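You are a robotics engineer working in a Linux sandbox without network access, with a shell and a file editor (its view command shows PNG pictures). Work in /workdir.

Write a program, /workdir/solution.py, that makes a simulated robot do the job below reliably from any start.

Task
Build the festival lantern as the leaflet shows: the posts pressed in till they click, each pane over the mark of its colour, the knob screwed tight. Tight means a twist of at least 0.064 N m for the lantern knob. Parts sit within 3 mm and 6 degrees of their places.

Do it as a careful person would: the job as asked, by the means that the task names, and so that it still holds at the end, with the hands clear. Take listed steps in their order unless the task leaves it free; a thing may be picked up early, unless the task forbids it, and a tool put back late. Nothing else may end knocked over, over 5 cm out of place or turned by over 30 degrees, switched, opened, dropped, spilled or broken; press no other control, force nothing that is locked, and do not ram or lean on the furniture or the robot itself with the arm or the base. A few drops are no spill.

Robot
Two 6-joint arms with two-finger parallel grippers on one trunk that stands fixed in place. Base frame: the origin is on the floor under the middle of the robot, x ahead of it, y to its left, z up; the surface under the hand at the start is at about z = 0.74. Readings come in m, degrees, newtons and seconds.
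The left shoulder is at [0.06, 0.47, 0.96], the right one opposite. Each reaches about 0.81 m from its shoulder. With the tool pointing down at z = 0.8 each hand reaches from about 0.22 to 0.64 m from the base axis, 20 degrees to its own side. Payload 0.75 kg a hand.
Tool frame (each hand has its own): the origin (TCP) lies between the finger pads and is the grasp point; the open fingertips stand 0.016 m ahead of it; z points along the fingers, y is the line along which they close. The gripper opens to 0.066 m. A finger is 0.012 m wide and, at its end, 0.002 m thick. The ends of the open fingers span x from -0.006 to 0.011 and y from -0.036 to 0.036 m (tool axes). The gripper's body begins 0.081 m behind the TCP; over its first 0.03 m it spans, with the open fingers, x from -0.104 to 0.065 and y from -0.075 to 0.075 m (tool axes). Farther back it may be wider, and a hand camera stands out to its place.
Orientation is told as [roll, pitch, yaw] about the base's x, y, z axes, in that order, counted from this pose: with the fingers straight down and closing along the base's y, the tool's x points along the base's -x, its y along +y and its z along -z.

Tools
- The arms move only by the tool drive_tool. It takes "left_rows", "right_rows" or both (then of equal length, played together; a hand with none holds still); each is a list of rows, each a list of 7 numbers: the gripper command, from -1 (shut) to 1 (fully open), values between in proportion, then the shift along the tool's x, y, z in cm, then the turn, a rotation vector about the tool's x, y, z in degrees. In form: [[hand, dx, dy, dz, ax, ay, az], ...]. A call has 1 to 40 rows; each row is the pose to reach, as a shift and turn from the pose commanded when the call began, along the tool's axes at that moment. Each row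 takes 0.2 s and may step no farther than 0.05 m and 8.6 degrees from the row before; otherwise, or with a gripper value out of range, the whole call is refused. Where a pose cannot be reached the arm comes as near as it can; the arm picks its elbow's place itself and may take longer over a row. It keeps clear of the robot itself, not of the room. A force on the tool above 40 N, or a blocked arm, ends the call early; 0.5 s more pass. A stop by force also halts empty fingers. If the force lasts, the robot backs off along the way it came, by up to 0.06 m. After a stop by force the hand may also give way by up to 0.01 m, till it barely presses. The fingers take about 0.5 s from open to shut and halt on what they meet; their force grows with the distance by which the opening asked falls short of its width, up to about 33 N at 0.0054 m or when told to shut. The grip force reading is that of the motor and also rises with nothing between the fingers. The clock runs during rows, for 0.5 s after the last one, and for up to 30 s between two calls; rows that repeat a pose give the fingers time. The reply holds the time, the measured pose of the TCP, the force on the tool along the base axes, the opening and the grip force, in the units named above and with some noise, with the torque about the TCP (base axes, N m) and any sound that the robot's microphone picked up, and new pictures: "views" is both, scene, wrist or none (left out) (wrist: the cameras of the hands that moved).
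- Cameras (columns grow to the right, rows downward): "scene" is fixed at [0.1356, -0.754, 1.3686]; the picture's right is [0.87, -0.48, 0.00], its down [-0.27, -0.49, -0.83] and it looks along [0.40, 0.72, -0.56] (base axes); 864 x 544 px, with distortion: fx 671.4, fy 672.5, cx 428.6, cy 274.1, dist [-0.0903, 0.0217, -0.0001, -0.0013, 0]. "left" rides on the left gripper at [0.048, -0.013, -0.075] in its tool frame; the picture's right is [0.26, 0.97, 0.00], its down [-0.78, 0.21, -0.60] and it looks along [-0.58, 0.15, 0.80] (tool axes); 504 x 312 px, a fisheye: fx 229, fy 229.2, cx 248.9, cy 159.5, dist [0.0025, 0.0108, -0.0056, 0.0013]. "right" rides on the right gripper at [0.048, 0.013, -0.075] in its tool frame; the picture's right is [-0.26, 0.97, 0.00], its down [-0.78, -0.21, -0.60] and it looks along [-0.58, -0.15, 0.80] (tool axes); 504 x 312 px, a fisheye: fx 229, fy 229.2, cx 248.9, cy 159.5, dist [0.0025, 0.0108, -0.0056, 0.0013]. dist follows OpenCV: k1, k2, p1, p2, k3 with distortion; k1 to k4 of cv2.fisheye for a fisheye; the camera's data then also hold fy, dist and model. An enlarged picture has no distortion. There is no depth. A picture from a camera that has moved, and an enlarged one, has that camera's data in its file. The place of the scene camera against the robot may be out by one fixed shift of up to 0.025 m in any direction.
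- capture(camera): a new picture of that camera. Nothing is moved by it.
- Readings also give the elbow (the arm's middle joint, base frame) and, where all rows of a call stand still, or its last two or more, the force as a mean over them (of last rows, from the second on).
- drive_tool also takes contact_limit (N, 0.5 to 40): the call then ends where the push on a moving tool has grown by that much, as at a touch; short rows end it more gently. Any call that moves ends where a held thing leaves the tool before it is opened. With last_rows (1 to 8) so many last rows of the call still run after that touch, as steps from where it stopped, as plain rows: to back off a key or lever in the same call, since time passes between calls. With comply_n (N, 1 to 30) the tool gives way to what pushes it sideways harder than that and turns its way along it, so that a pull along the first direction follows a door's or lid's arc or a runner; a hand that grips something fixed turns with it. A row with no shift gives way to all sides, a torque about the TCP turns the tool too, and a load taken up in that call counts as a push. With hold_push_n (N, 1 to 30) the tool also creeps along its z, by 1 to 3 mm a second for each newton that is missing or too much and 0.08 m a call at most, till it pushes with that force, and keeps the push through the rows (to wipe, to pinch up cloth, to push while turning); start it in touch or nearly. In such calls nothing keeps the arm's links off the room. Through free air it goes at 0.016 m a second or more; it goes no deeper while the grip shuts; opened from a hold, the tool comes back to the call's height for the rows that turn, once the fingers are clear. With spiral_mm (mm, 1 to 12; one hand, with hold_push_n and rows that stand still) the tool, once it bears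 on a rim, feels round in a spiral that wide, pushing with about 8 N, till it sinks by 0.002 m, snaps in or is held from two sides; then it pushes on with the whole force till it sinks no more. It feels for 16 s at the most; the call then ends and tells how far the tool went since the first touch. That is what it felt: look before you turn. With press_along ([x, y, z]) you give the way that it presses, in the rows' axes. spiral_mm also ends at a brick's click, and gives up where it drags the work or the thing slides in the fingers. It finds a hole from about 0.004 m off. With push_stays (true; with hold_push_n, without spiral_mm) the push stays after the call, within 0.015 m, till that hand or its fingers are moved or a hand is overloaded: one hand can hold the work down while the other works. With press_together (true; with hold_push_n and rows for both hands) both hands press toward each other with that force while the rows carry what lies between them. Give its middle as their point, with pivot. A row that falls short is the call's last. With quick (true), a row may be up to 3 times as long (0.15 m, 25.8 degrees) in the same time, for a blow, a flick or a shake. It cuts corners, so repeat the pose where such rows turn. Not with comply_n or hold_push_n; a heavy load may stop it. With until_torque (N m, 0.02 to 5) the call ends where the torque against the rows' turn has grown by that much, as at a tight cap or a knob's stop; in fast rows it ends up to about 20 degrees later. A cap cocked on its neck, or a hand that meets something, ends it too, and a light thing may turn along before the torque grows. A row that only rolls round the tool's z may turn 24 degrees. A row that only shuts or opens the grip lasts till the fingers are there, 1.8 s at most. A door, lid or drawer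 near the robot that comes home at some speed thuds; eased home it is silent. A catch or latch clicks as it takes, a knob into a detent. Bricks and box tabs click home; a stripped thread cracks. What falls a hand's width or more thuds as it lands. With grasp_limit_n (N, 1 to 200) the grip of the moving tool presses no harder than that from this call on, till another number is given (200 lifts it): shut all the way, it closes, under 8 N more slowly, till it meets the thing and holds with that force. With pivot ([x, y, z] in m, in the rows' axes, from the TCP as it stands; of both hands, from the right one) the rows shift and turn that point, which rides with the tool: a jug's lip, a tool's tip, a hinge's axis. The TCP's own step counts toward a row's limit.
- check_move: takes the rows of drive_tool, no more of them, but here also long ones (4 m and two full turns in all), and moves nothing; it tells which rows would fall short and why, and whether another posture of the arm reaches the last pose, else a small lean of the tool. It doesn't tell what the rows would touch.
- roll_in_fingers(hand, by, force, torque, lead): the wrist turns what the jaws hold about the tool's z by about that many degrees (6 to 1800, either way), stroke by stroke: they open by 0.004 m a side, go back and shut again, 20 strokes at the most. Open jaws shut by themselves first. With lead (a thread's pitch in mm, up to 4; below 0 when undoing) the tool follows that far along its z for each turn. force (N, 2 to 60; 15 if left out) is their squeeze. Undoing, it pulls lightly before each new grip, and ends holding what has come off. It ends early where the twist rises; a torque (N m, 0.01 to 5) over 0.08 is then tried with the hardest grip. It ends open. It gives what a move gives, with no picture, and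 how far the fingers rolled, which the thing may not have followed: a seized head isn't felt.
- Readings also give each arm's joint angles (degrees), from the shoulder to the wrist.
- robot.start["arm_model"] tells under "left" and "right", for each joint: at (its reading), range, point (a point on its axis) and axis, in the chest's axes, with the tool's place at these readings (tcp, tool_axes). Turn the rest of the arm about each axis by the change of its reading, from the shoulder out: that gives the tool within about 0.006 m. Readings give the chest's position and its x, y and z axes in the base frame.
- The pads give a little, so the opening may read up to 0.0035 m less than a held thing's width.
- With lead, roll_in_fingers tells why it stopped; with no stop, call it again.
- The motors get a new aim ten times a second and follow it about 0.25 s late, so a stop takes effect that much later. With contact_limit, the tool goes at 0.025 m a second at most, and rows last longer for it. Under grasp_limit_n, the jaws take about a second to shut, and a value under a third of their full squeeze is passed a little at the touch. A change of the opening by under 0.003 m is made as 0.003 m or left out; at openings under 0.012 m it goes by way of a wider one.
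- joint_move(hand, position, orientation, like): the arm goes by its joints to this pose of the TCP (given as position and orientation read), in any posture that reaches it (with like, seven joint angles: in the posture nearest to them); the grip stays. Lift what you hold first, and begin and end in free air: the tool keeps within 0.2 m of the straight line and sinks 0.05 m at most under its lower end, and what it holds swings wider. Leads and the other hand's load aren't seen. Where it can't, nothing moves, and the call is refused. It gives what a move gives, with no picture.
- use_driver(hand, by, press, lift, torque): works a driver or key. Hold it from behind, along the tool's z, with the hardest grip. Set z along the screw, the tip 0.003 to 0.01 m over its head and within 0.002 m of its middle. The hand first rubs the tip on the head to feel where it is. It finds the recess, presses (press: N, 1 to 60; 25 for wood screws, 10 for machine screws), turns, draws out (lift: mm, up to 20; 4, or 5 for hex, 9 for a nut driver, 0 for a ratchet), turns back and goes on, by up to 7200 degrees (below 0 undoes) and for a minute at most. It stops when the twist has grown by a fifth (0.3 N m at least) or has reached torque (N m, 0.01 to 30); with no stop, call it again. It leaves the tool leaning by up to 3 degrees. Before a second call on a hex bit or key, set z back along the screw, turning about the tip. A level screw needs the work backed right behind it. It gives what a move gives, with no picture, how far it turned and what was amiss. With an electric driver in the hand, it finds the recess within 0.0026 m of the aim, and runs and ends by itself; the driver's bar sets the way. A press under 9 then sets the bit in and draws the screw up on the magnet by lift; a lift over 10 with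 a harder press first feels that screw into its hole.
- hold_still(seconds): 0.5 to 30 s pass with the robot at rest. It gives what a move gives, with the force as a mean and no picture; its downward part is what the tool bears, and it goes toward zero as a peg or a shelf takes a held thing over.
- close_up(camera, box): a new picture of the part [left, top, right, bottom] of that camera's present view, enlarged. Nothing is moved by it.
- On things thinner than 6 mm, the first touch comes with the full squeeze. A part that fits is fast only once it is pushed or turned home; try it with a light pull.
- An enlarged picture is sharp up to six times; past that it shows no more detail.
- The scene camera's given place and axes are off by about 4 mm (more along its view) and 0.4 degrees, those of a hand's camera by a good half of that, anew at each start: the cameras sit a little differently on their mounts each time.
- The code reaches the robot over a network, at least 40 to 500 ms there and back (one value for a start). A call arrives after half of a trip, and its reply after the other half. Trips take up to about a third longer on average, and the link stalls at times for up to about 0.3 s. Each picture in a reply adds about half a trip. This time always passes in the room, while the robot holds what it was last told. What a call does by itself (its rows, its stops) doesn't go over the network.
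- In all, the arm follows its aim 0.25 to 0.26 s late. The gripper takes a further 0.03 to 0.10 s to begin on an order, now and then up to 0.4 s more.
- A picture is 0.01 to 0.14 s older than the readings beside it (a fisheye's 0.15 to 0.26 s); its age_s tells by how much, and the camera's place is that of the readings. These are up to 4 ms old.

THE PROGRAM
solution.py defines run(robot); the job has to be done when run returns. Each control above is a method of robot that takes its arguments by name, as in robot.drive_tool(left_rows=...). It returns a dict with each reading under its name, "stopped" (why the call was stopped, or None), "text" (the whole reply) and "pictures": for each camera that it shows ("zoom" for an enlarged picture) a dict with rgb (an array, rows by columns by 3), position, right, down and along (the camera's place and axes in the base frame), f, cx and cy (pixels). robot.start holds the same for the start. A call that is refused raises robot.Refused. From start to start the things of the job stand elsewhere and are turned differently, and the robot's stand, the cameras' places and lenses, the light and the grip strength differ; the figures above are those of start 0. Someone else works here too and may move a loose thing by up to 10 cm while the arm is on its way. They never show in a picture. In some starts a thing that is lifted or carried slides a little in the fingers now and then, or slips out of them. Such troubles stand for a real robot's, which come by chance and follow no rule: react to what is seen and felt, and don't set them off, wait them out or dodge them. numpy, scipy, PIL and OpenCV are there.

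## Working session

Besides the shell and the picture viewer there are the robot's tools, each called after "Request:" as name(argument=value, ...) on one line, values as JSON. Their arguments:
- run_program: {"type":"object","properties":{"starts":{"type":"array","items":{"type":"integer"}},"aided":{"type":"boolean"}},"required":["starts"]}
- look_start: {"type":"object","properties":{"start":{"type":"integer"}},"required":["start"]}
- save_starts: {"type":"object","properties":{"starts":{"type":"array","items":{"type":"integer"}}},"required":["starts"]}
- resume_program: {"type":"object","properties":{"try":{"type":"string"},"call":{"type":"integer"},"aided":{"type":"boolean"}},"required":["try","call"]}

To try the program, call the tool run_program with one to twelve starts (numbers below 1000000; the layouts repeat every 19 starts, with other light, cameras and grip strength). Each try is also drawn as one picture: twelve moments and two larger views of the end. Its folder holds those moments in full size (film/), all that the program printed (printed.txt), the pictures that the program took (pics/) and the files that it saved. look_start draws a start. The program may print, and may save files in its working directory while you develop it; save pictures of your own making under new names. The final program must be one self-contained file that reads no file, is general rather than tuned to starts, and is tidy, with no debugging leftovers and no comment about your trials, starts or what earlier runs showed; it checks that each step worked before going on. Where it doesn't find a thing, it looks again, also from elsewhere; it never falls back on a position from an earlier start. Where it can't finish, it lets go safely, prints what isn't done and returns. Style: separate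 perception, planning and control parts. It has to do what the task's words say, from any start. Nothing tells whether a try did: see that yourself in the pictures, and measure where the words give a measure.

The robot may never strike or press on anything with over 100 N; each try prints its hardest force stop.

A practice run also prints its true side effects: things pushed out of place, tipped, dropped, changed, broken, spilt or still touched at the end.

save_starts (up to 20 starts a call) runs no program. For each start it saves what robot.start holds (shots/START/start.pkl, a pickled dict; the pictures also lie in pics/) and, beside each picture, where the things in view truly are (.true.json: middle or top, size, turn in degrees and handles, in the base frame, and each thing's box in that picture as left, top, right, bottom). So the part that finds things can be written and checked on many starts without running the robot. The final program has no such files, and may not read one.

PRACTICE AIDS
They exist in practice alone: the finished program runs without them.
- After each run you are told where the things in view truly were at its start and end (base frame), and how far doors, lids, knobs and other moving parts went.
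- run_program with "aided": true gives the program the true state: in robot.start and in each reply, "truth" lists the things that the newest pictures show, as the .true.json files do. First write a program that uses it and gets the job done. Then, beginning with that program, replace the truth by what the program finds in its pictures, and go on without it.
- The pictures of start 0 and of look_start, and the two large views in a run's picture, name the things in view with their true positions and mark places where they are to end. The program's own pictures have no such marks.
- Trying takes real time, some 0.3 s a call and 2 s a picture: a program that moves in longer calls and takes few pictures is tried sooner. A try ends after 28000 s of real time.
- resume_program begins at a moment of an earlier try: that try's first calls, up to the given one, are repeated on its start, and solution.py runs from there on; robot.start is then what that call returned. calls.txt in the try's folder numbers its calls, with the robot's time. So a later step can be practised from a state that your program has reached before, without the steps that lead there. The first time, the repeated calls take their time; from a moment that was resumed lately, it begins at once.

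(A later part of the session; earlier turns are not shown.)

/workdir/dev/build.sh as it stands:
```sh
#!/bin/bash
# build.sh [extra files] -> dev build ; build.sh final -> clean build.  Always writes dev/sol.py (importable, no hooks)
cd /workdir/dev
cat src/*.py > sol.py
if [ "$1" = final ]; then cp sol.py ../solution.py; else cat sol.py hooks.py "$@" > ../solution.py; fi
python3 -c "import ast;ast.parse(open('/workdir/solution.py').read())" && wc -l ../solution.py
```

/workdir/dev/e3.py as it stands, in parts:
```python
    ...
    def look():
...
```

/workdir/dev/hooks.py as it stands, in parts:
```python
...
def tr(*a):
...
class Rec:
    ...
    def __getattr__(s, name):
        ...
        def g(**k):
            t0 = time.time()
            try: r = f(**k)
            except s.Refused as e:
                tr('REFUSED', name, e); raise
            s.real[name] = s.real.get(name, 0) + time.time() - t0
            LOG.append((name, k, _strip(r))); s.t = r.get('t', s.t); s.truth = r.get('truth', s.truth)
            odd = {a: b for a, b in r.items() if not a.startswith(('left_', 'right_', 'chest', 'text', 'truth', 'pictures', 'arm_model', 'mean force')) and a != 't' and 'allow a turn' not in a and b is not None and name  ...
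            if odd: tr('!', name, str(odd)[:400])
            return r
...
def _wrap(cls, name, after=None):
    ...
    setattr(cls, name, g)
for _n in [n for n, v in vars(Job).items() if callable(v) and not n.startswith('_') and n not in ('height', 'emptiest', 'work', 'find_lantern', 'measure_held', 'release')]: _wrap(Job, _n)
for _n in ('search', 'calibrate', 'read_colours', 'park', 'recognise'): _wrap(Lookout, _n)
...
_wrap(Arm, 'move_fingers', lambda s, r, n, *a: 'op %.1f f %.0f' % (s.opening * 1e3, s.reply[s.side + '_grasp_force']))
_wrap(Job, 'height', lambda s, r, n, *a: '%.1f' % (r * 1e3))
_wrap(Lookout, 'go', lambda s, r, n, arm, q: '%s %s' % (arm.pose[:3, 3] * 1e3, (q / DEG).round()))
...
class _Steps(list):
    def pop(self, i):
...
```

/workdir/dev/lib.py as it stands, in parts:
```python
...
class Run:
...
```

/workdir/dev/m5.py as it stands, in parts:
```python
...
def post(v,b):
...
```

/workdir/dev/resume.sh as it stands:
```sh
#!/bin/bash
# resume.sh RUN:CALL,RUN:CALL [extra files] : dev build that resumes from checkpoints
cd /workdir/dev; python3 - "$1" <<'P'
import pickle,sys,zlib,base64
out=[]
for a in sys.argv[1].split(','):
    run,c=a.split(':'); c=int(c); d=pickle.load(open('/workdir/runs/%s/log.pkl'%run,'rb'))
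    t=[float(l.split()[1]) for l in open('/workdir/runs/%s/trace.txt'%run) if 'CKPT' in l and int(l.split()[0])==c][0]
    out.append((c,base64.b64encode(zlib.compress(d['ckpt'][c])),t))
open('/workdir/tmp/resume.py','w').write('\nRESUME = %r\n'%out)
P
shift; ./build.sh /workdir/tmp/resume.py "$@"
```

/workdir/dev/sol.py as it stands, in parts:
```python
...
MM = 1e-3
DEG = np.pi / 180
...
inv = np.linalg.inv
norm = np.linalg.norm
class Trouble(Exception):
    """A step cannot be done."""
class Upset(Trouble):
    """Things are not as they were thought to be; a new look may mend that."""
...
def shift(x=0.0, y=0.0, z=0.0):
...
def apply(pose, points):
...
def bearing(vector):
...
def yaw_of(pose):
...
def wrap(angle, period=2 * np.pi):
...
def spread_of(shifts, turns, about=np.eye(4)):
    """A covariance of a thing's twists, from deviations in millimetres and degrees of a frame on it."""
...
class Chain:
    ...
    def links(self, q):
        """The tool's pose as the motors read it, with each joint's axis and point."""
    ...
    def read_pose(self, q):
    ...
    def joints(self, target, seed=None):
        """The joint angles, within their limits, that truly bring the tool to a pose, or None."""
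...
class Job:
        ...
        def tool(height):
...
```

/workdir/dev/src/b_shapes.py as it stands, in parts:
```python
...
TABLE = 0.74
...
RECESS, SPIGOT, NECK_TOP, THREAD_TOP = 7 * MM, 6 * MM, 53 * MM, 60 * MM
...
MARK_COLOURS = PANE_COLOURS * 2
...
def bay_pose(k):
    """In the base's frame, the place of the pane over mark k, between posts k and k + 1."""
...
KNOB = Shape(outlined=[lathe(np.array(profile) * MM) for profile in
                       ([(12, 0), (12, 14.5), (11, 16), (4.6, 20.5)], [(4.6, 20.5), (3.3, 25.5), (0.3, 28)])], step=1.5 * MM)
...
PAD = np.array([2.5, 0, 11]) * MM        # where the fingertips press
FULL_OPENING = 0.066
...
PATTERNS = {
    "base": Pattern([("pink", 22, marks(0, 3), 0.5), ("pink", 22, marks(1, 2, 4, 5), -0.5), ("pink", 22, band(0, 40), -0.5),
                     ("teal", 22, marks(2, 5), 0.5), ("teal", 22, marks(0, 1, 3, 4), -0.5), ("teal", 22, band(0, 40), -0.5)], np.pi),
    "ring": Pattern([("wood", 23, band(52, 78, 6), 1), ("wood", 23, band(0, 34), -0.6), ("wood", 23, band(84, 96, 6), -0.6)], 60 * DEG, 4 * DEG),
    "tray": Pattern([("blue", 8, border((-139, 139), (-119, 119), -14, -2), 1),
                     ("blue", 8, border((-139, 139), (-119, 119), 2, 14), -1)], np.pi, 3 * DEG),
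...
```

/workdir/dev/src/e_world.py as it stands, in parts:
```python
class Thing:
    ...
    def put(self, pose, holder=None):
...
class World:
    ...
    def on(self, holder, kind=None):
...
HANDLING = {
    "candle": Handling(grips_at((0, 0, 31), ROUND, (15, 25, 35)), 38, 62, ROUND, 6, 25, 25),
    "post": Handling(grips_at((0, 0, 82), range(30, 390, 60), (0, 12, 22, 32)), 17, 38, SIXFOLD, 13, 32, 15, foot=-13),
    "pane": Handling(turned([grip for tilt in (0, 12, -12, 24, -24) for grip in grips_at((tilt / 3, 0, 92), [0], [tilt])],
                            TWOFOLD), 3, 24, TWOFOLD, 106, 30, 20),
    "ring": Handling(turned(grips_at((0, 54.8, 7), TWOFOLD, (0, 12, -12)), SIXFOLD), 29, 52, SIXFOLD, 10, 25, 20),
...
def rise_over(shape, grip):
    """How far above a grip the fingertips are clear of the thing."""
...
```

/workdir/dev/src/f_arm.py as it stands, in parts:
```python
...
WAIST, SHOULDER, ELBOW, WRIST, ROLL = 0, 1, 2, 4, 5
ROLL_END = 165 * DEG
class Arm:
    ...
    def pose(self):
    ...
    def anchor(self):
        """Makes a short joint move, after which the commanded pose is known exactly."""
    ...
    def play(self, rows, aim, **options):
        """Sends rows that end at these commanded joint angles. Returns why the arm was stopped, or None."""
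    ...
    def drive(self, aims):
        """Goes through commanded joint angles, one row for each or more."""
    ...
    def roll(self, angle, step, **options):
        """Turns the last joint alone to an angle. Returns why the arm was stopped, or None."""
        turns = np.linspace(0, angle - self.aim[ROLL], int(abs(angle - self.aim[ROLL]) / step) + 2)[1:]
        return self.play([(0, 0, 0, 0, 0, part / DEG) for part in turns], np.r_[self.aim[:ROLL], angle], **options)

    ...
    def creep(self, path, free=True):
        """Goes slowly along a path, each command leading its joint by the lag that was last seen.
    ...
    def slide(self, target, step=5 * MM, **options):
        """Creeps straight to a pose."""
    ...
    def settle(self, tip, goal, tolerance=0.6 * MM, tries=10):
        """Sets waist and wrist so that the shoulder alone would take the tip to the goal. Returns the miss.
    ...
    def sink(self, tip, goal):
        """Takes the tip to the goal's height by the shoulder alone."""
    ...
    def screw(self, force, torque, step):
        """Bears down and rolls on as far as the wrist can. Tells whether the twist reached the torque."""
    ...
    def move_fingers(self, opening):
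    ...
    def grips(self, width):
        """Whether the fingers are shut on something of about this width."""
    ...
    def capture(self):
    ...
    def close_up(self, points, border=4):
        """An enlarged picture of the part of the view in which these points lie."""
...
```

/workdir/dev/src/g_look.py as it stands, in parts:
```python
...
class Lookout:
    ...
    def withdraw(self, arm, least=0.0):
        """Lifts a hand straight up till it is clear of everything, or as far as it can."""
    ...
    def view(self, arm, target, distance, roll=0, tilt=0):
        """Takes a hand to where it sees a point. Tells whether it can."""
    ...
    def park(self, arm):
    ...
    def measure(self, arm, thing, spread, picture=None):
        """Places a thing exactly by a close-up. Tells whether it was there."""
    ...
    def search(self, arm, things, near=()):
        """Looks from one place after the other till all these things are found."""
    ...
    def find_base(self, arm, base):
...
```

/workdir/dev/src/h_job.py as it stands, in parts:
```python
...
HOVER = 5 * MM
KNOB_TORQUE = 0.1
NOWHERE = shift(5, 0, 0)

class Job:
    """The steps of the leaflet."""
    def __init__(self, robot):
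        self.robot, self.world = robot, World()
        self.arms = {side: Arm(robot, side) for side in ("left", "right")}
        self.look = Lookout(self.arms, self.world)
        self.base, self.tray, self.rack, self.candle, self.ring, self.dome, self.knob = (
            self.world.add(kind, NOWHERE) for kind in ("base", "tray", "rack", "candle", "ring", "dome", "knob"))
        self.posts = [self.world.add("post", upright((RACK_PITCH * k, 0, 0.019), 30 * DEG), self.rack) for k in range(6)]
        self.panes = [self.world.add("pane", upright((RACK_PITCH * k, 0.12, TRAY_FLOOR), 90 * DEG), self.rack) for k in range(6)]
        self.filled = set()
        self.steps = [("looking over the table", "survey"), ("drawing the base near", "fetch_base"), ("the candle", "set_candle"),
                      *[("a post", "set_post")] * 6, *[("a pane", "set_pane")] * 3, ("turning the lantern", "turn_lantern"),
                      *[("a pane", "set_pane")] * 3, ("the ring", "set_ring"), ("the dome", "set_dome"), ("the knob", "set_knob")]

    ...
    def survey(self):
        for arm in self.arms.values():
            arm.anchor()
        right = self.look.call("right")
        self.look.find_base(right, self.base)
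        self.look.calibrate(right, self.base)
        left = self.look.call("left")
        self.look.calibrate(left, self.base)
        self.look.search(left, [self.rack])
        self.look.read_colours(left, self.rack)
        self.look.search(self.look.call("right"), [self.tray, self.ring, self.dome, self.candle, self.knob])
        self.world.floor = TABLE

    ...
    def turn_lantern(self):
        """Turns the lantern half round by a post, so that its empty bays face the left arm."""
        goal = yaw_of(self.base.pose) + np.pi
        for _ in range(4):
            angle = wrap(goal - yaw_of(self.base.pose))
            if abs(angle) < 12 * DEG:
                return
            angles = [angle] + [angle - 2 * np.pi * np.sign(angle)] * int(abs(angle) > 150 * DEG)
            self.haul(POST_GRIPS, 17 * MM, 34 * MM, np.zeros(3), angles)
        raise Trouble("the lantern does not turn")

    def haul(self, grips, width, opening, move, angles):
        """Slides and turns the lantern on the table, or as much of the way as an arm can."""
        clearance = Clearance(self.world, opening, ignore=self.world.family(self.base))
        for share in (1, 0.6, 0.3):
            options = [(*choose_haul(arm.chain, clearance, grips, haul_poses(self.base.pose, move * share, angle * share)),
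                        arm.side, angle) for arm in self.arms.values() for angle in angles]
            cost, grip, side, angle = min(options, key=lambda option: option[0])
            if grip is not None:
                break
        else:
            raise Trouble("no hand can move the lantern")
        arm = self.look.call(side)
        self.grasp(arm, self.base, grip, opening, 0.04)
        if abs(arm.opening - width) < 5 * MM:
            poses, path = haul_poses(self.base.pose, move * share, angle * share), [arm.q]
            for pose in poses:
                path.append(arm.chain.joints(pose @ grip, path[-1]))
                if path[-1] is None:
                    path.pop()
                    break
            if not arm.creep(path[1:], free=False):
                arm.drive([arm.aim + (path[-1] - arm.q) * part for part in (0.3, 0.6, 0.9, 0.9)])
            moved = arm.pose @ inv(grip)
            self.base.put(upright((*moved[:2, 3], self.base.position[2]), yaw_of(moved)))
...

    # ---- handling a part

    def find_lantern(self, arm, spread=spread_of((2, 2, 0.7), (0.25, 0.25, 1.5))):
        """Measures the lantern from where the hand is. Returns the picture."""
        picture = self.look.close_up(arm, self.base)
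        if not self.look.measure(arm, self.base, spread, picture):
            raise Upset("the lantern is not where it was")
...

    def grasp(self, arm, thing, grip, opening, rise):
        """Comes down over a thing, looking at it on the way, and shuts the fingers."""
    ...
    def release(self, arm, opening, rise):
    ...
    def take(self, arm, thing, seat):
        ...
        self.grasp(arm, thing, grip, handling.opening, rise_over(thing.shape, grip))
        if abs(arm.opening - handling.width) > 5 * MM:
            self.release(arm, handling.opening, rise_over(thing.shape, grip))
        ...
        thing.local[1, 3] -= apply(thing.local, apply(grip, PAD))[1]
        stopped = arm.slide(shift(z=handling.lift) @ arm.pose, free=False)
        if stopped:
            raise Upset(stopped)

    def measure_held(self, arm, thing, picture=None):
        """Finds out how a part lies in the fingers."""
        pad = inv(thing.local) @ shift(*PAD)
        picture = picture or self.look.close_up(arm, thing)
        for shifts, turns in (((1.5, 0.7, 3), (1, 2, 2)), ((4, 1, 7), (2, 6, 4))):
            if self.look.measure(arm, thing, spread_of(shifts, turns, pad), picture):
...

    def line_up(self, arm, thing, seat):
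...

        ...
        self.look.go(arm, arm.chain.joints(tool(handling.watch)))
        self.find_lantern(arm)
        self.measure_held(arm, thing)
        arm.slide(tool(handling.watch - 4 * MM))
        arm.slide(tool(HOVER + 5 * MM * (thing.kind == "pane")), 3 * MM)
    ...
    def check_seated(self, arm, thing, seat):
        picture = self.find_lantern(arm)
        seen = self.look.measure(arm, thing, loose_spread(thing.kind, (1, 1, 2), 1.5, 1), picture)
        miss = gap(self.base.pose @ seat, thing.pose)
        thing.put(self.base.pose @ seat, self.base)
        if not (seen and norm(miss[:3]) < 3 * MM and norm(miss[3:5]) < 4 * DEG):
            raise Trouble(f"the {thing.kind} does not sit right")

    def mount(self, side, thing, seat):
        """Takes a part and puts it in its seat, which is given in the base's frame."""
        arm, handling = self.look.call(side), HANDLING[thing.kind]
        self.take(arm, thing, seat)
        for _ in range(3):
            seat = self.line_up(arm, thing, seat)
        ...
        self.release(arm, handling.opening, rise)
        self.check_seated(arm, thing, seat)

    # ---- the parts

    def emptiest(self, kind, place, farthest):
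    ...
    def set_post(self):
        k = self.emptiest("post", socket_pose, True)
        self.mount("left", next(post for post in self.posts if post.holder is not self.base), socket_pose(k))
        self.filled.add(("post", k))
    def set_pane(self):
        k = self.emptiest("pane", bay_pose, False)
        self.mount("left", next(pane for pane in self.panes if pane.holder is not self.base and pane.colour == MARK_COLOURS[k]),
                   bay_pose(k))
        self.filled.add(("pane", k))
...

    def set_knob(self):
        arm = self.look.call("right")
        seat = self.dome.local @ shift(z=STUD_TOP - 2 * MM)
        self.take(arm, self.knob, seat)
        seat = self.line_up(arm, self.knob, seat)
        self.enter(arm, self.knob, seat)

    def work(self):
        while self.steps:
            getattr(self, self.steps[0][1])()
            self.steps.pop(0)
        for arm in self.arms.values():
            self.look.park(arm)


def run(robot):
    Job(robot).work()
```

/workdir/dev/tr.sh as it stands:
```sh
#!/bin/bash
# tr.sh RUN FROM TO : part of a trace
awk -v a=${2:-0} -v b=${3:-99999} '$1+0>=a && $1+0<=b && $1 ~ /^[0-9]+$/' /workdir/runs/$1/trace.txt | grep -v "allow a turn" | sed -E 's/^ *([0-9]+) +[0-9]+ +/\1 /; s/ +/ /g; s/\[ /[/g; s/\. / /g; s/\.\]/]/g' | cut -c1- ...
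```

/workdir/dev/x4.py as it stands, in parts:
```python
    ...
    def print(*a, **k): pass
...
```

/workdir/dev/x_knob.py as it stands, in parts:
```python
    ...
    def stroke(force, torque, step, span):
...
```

```bash
cd /workdir/dev && python3 - <<'E'
s=open('src/h_job.py').read()
def sub(a,b):
    global s
    assert s.count(a)==1,(s.count(a),a)
    s=s.replace(a,b)
sub("KNOB_TORQUE = 0.1\n","KNOB_TORQUE = 0.11\n")
sub('''("the dome", "set_dome"), ("the knob", "set_knob")]''','''("the dome", "set_dome"), ("the knob", "set_knob"),
                      ("screwing the knob tight", "tighten_knob"), ("clearing the hands", "clear_hands")]
        self.part, self.side = None, "right"''')
sub('''        goal = yaw_of(self.base.pose) + np.pi
        for _ in range(4):
            angle = wrap(goal - yaw_of(self.base.pose))
''','''        empty = sum(bay_pose(k)[:3, 3] for k in range(6) if ("pane", k) not in self.filled)
        for _ in range(4):
            angle = wrap(bearing(self.arms["left"].chain.shoulder - self.base.position) - yaw_of(self.base.pose) - bearing(empty))
''')
sub('''        arm = self.look.call(side)
        self.grasp(arm, self.base, grip, opening, 0.04)
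        if abs(arm.opening - width) < 5 * MM:''','''        arm = self.call(side)
        self.grasp(arm, self.base, grip, opening, 0.04)
        if arm.grips(width):''')
sub('''            if not arm.creep(path[1:], free=False):
                arm.drive([arm.aim + (path[-1] - arm.q) * part for part in (0.3, 0.6, 0.9, 0.9)])
''','''            arm.creep(path[1:], free=False)
            arm.drive([arm.aim + (path[-1] - arm.q) * part for part in (0.3, 0.6, 0.9, 0.9)])
''')
sub('''    # ---- handling a part
''','''    # ---- handling a part

    def call(self, side):
        self.side = side
        return self.look.call(side)
''')
sub('''        if abs(arm.opening - handling.width) > 5 * MM:''','''        if not arm.grips(handling.width):''')
sub('''        stopped = arm.slide(shift(z=handling.lift) @ arm.pose, free=False)
        if stopped:
            raise Upset(stopped)
''','''        arm.slide(shift(z=handling.lift) @ arm.pose, free=False)
''')
sub('''        pad = inv(thing.local) @ shift(*PAD)
        picture = picture or self.look.close_up(arm, thing)
''','''        if not arm.grips(HANDLING[thing.kind].width):
            raise Upset(f"the {thing.kind} has left the fingers")
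        pad = inv(thing.local) @ shift(*PAD)
        picture = self.look.close_up(arm, thing)
''')
sub("def measure_held(self, arm, thing, picture=None):","def measure_held(self, arm, thing):")
sub('''        self.find_lantern(arm)
        self.measure_held(arm, thing)
        arm.slide(''','''        picture = self.find_lantern(arm)
        if thing is self.knob:
            self.look.measure(arm, self.dome, spread_of((1.2, 1.2, 0.2), (0.2, 0.2, 0.05)), picture)
            seat[:2, 3] = self.dome.local[:2, 3]
        self.measure_held(arm, thing)
        arm.slide(''')
sub('''        if not (seen and norm(miss[:3]) < 3 * MM and norm(miss[3:5]) < 4 * DEG):''','''        if not (seen and norm(miss[:2]) < 3 * MM and abs(miss[2]) < 4 * MM and norm(miss[3:5]) < 4 * DEG):''')
sub('''        arm, handling = self.look.call(side), HANDLING[thing.kind]
        self.take(arm, thing, seat)
''','''        arm, handling, self.part = self.call(side), HANDLING[thing.kind], thing
        if thing.holder is not arm:
            self.take(arm, thing, seat)
''')
sub('''        self.check_seated(arm, thing, seat)

''','''        self.check_seated(arm, thing, seat)
        self.part = None

''')
a=s.index("    def set_knob(self):")
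s=s[:a]+'''    def set_knob(self):
        self.mount("right", self.knob, self.dome.local @ shift(z=THREAD_TOP))

    def knob_gap(self, arm):
        """Measures how far the knob still stands over the dome's neck."""
        self.find_lantern(arm)
        picture = arm.close_up(apply(self.knob.pose, KNOB.corners), 25)
        if not self.look.measure(arm, self.knob, spread_of((1, 1, 1.5), (0.3, 0.3, 0.05)), picture):
            raise Upset("the knob is not on the dome")
        return self.knob.local[2, 3] - self.dome.local[2, 3] - NECK_TOP

    def tighten_knob(self):
        """Screws the knob on stroke by stroke. Bearing down keeps the dome from turning with it."""
        arm, handling = self.call("right"), HANDLING["knob"]
        postures = (arm.chain.joints(self.knob.pose @ grip) for grip in handling.grips)
        q = min((q for q in postures if q is not None), key=lambda q: q[ROLL], default=None)
        if q is None:
            raise Trouble("the knob is out of reach")
        grip = inv(self.knob.pose) @ arm.chain.pose(q)
        self.grasp(arm, self.knob, grip, handling.opening, rise_over(KNOB, grip))
        stops, force, least = 0, 9.0, np.inf
        for _ in range(16):
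            if not arm.grips(handling.width):
                raise Upset("the fingers missed the knob")
            stops = stops + 1 if arm.screw(force, KNOB_TORQUE, (4 if stops else 15) * DEG) else 0
            arm.move_fingers(handling.opening)
            arm.roll(-ROLL_END, 22 * DEG)
            space = self.knob_gap(arm)
            if stops > 1 and space < 2 * MM:
                return self.release(arm, handling.opening, rise_over(KNOB, grip))
            if not stops and space > least - 0.2 * MM:
                force = min(force + 1.5, 14)
            least = min(least, space)
            middle = (self.knob.pose @ grip)[:3, 3]
            arm.settle(np.zeros(3), middle, 1.2 * MM, 3)
            if abs(arm.pose[2, 3] - middle[2]) > 1.5 * MM:
                arm.sink(np.zeros(3), middle)
            arm.move_fingers(0)
        raise Trouble("the knob does not come tight")

    def clear_hands(self):
        for arm in self.arms.values():
            self.look.park(arm)

    # ---- setbacks

    def take_stock(self):
        """Lifts the hand that was at work, and finds the lantern and the part again."""
        arm, part = self.arms[self.side], self.part
        last = None if part is None else part.position
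        if part is not None and part.holder is not self.base and not (part.holder is arm and arm.grips(HANDLING[part.kind].width)):
            part.put(NOWHERE)
        if not self.world.on(arm) and arm.opening > 1 * MM and arm.grip < 0:
            arm.move_fingers(min(arm.opening + 0.02, FULL_OPENING))
        self.look.withdraw(arm, 0.03)
        self.look.view(arm, self.base.position, 0.3, 0, 10)
        if not self.look.measure(arm, self.base, spread_of((3, 3, 1), (0.3, 0.3, 3))):
            self.look.find_base(arm, self.base)
        if part is not None and part.holder is None:
            if part.kind not in PATTERNS:
                for place in (last, (last + self.base.position) / 2, self.base.position, self.rack.position + (0.1, 0.05, 0)):
                    for roll in (0, 50):
                        if self.look.view(arm, np.r_[place[:2], TABLE], 0.33, roll):
                            arm.capture()
                raise Trouble(f"the {part.kind} is lost")
            self.look.search(arm, [part], [last])

    def work(self):
        setbacks = 0
        while self.steps:
            try:
                if setbacks:
                    self.take_stock()
                getattr(self, self.steps[0][1])()
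            except Upset as upset:
                setbacks += 1
                if setbacks > 4:
                    raise
            else:
                self.steps.pop(0)
                setbacks = 0


def run(robot):
    Job(robot).work()
'''
sub('''        for arm in self.arms.values():
            arm.anchor()
        right = self.look.call("right")''','''        for arm in self.arms.values():
            arm.anchor()
        right = self.look.call("right")''')
sub('''next(post for post in self.posts if post.holder is not self.base)''','''self.part or next(post for post in self.posts if post.holder is not self.base)''')
sub('''next(pane for pane in self.panes if pane.holder is not self.base and pane.colour == MARK_COLOURS[k]),
                   bay_pose(k))''','''self.part or next(pane for pane in self.panes
                                             if pane.holder is not self.base and pane.colour == MARK_COLOURS[k]), bay_pose(k))''')
open('src/h_job.py','w').write(s)
h=open('hooks.py').read()
h=h.replace("'find_lantern', 'measure_held', 'release')","'find_lantern', 'measure_held', 'release', 'call')")
h=h.replace("_wrap(Job, 'height',","_wrap(Arm, 'screw', lambda s, r, n, *a: '%s force %.1f q %.0f z %.1f' % (r, a[0], s.q[5] / DEG, s.pose[2, 3] * 1e3))\n_wrap(Job, 'height',")
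h=h.replace("if odd: tr('!', name, str(odd)[:400])","if odd: tr('!', name, str(odd.get('stopped') or '')[:200], str({a: b for a, b in odd.items() if 'stopped' not in a})[:200])")
open('hooks.py','w').write(h)
E
./build.sh && python3 - <<'E'
import sys; sys.path.insert(0,'/workdir/dev')
from lib import *
r=Run('017_start1')
for a in r.arms.values(): print(a.chain.links(a.q)[1][5]@a.chain.read_pose(a.q)[:3,2])
E
./resume.sh 013_start1:504; grep -n "steps" hooks.py
```

```text
2047 ../solution.py
-0.999999678239168
0.9999996886757129
2049 ../solution.py
95:        r = list.pop(self, i); JOB.steps = list(self); checkpoint(JOB, r[0]); JOB.steps = self; return r
105:    self.steps = _Steps(self.steps)
115:        if 'JOB' in globals(): NOTES.append(('cal', {s: (a.chain.offsets, a.chain.mount) for s, a in JOB.arms.items()})); print('left to do', len(JOB.steps), EVENTS[:8])
```

```bash
cd /workdir/dev && python3 - <<'E'
s=open('src/f_arm.py').read()
a='''        return self.play([(0, 0, 0, 0, 0, part / DEG) for part in turns]'''
assert a in s
s=s.replace(a,'''        sense = np.sign(self.chain.axes[ROLL] @ self.chain.tool[:3, 2])
        return self.play([(0, 0, 0, 0, 0, sense * part / DEG) for part in turns]''')
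open('src/f_arm.py','w').write(s)
E
cat > x_old.py <<'E'

def prepare(job):
    if not hasattr(job, 'part'):
        job.part, job.side = None, 'right'
        job.steps = list(job.steps) + [("screwing the knob tight", "tighten_knob"), ("clearing the hands", "clear_hands")]
        for a in job.arms.values(): a.anchored = True
E
./resume.sh 013_start1:504 x_old.py
```

```text
2056 ../solution.py
```

Request:
resume_program(try="013_start1", call=504, aided=true)

```text
start 1: the program ran to its end; ended at 1084 s after 110 calls; force stops 0; side effects: none; picture: runs/018_start1/film.png
truly, at the start (base frame, m): lantern base middle [0.367, 0.059, 0.751], turned 34.0 degrees; electric candle middle [0.48, -0.152, 0.773], turned 18.0 degrees; pink lantern pane middle [0.398, 0.374, 0.796], turned -84.0 degrees; orange lantern pane middle [0.261, 0.36, 0.796], turned -84.0 degrees; teal lantern pane middle [0.444, 0.378, 0.796], turned -84.0 degrees; pink lantern pane middle [0.49, 0.383, 0.796], turned -84.0 degrees; orange lantern pane middle [0.352, 0.369, 0.796], turned -84.0 degrees; teal lantern pane middle [0.307, 0.364, 0.796], turned -84.0 degrees; lantern crown ring middle [0.312, -0.24, 0.757], turned -90.0 degrees; lantern dome middle [0.457, -0.282, 0.777], turned 27.0 degrees; lantern post middle [0.273, 0.241, 0.81], turned -84.0 degrees; lantern post middle [0.318, 0.245, 0.81], turned -84.0 degrees; lantern post middle [0.364, 0.25, 0.81], turned -84.0 degrees; lantern post middle [0.41, 0.254, 0.81], turned -84.0 degrees; lantern post middle [0.456, 0.259, 0.81], turned -84.0 degrees; lantern post middle [0.501, 0.263, 0.81], turned -84.0 degrees
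truly, at the end (base frame, m): lantern base middle [0.324, -0.015, 0.751], turned -150.0 degrees; teal lantern pane middle [0.27, -0.014, 0.814], turned -90.0 degrees; pink lantern pane middle [0.351, 0.032, 0.814], turned -30.0 degrees; orange lantern pane middle [0.297, 0.032, 0.814], turned -150.0 degrees; lantern crown ring middle [0.323, -0.016, 0.873], turned -30.0 degrees; lantern dome middle [0.322, -0.017, 0.904], turned 35.0 degrees; lantern post middle [0.27, 0.016, 0.813], turned 30.0 degrees; lantern post middle [0.324, 0.047, 0.813], turned 30.0 degrees; lantern post middle [0.27, -0.046, 0.813], turned 30.0 degrees; lantern post middle [0.378, 0.016, 0.813], turned 29.0 degrees; lantern post middle [0.323, -0.077, 0.813], turned 30.0 degrees; lantern knob middle [0.322, -0.017, 0.938], turned -41.0 degrees; blue post tray middle [0.381, 0.326, 0.753], turned -84.0 degrees; teal t-shirt middle [0.611, -0.502, 0.772], its own corners (two of the hem, then the upper outer ends) [[0.615, -0.581, 0.741], [0.607, -0.509, 0.741], [0.709, -0.453, 0.741], [0.534, -0.557, 0.741]], the middle of its top edge [0.633, -0.418, 0.745], 20% lying open; blue roof tray middle [0.365, -0.24, 0.746], turned -90.0 degrees
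left to do 0 []
real 849 s pics 22 cpu 25
```

```bash
cd /workdir && W=150 dev/tr.sh 018_start1 514 740 | grep -v "move_fingers\| >"
```

```text
514 go [323.4 -12.1 1003.9] [60 39 43 -2 100 9]
515 fit#2 base pic 515 share 0.70 n 192 [0.4 -0.1 -0.2 0 -0 -0.2] at [324 -11.4 759.6]
515 fit#3 dome pic 515 share 0.55 n 62 [0.4 0.1 -0 -0 -0 -0 ] at [324.4 -11.2 870.6]
516 fit#4 knob pic 516 share 0.90 n 46 [0.1 -0 -0.3 -0.5 0.3 0 ] at [322.9 -12.6 981.4]
517 creep 2 miss [0.2 -1 -3.5 -0.5 0.3 0 ] F [-0.1 0.8 1.1] op 23.0
518 creep 10 miss [0.4 -1.7 -1.4 -0.2 0.1 -0.4] F [4.5 5.9 0.9] op 23.0
522 settle miss 0.41 calls 4 wl -0.42 q [60 37 53 -2 91 9]
523 sink [-0.1 0.3 0.8] F [-1.3 -1 0.4]
524 creep 2 miss [-0.4 -0 1.2 -0.4 0.1 0.3] F [-2.9 -5.6 1.6] op 23.0
526 press False calls 2
526 height 0.1
526 < lower True
529 creep 6 miss [-0.4 0.3 0.1 -0 0.1 0 ] F [-2.3 -4.9 -1.7] op 46.0
530 fit#5 base pic 530 share 0.68 n 266 [-0.5 0.7 0.3 0.2 0.1 0.2] at [323.6 -10.7 759.9]
530 fit#6 knob pic 530 share 0.82 n 61 [-0.1 -0.6 0.6 0.4 -0.1 -0 ] at [324.1 -11.7 931.6]
530 CKPT the knob
531 go [324.6 -10.6 984.7] [60 38 46 -2 97 -151]
532 fit#7 knob pic 532 share 0.86 n 64 [2.2 0.7 1.4 -0.2 0.9 0 ] at [326.4 -10.5 932.3]
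533 creep 1 miss [1.2 1.3 1.7 0.8 -0.3 0.4] F [-2.1 -2.7 -0.6] op 46.0
534 creep 4 miss [0.8 -0.4 -2.2 -0.4 0.1 -0 ] F [0.3 1.3 0.9] op 46.0
534 settle miss 0.92 calls 0 wl -0.42 q [60 39 50 -2 93 -152]
535 sink [0.1 -0.6 -2 ] F [-1 -3.2 -0.3]
539 screw False force 9.0 q 165 z 949.2
542 fit#8 base pic 542 share 0.68 n 215 [-0.2 -0.6 -0.1 0.1 0.1 0.5] at [323.3 -11.3 759.8]
543 fit#9 knob pic 543 share 0.80 n 60 [-0.8 -0.5 -1 0 0 -0 ] at [325.6 -11.8 931.3]
543 < knob_gap 0.0075
544 settle miss 0.83 calls 1 wl -0.37 q [60 40 50 -1 94 -165]
548 screw False force 9.0 q 165 z 950.0
551 fit#10 base pic 551 share 0.69 n 220 [-0 -0.9 0.1 -0.1 0 -0.5] at [323.3 -12.2 759.9]
552 fit#11 knob pic 552 share 0.83 n 62 [-1.3 -0.4 -1.3 0 0.1 -0 ] at [324.4 -12.7 930.1]
552 < knob_gap 0.0062
554 settle miss 0.56 calls 2 wl -0.37 q [60 40 50 -1 95 -165]
558 screw False force 9.0 q 165 z 948.7
561 fit#12 base pic 561 share 0.70 n 222 [-0.6 0.5 -0.3 0.1 0.2 0.6] at [322.8 -11.7 759.6]
562 fit#13 knob pic 562 share 0.82 n 61 [-0.2 -0.3 -1 -0 0 0 ] at [324.3 -12.6 928.8]
562 < knob_gap 0.0052
563 settle miss 0.51 calls 1 wl -0.37 q [60 40 50 -1 95 -165]
567 screw False force 9.0 q 165 z 949.1
570 fit#14 base pic 570 share 0.65 n 206 [-0.4 -0.6 0.4 -0 0.1 0 ] at [322.4 -12.3 760 ]
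571 fit#15 knob pic 571 share 0.80 n 60 [0.7 0.2 -1.2 -0 0.1 0 ] at [325 -12.9 927.9]
571 < knob_gap 0.0040
573 settle miss 1.05 calls 2 wl -0.37 q [60 41 49 -1 95 -165]
577 screw False force 9.0 q 165 z 946.9
580 fit#16 base pic 580 share 0.71 n 225 [-0.1 -0.1 0.9 0.1 -0.1 -0.6] at [322.2 -12.4 760.9]
581 fit#17 knob pic 581 share 0.74 n 56 [0.1 0.1 -1.8 -0 0 0 ] at [324.8 -13.3 927 ]
581 < knob_gap 0.0021
581 settle miss 0.78 calls 0 wl -0.37 q [60 41 49 -1 95 -165]
585 screw False force 9.0 q 165 z 946.4
588 fit#18 base pic 588 share 0.69 n 221 [0.6 -0.3 -0.5 -0.2 -0.3 0.2] at [322.9 -12.7 760.4]
589 fit#19 knob pic 589 share 0.75 n 57 [-0.6 -0.1 -0.6 -0 0 0 ] at [324.1 -13.1 925.9]
589 < knob_gap 0.0015
589 settle miss 0.74 calls 0 wl -0.37 q [60 41 49 -1 95 -165]
592 ! drive_tool stopped in row 16 (right hand): the torque grew by the amount asked; the commanded pose is now the measured one {}
593 screw True force 9.0 q 55 z 944.9
596 fit#20 base pic 596 share 0.69 n 218 [0.5 0.3 -0.4 -0.2 -0.1 -0.4] at [323.3 -12.4 759.9]
597 fit#21 knob pic 597 share 0.76 n 58 [-0.4 -0.2 -0.4 -0 0 0 ] at [323.8 -12.4 925.1]
597 < knob_gap 0.0012
599 settle miss 1.02 calls 2 wl -0.30 q [60 41 50 -1 95 -166]
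602 ! drive_tool stopped in row 4 (right hand): the torque grew by the amount asked; the commanded pose is now the measured one {}
603 screw True force 9.0 q -156 z 945.2
606 fit#22 base pic 606 share 0.70 n 221 [-0.3 0 0.1 0.2 0 0.3] at [323 -12.4 760 ]
607 fit#23 knob pic 607 share 0.75 n 55 [-0.1 -0.1 -0 -0 0 -0 ] at [323.5 -13.1 925.1]
607 < knob_gap 0.0011
610 creep 5 miss [0.2 0 0.8 -0.1 0.1 0.3] F [-2.8 -5.9 -2.5] op 46.0
610 CKPT screwing the knob tight
611 go [354.7 520.3 1045.3] [-8 -10 104 -2 83 1]
614 go [358.2 -518.8 1044.2] [-9 -10 104 -2 87 -0]
614 CKPT clearing the hands
```

```bash
cd /workdir && sed -i 's/space < 2 \* MM/space < 2.8 * MM/' dev/src/h_job.py && dev/build.sh
```

```text
2048 ../solution.py
```

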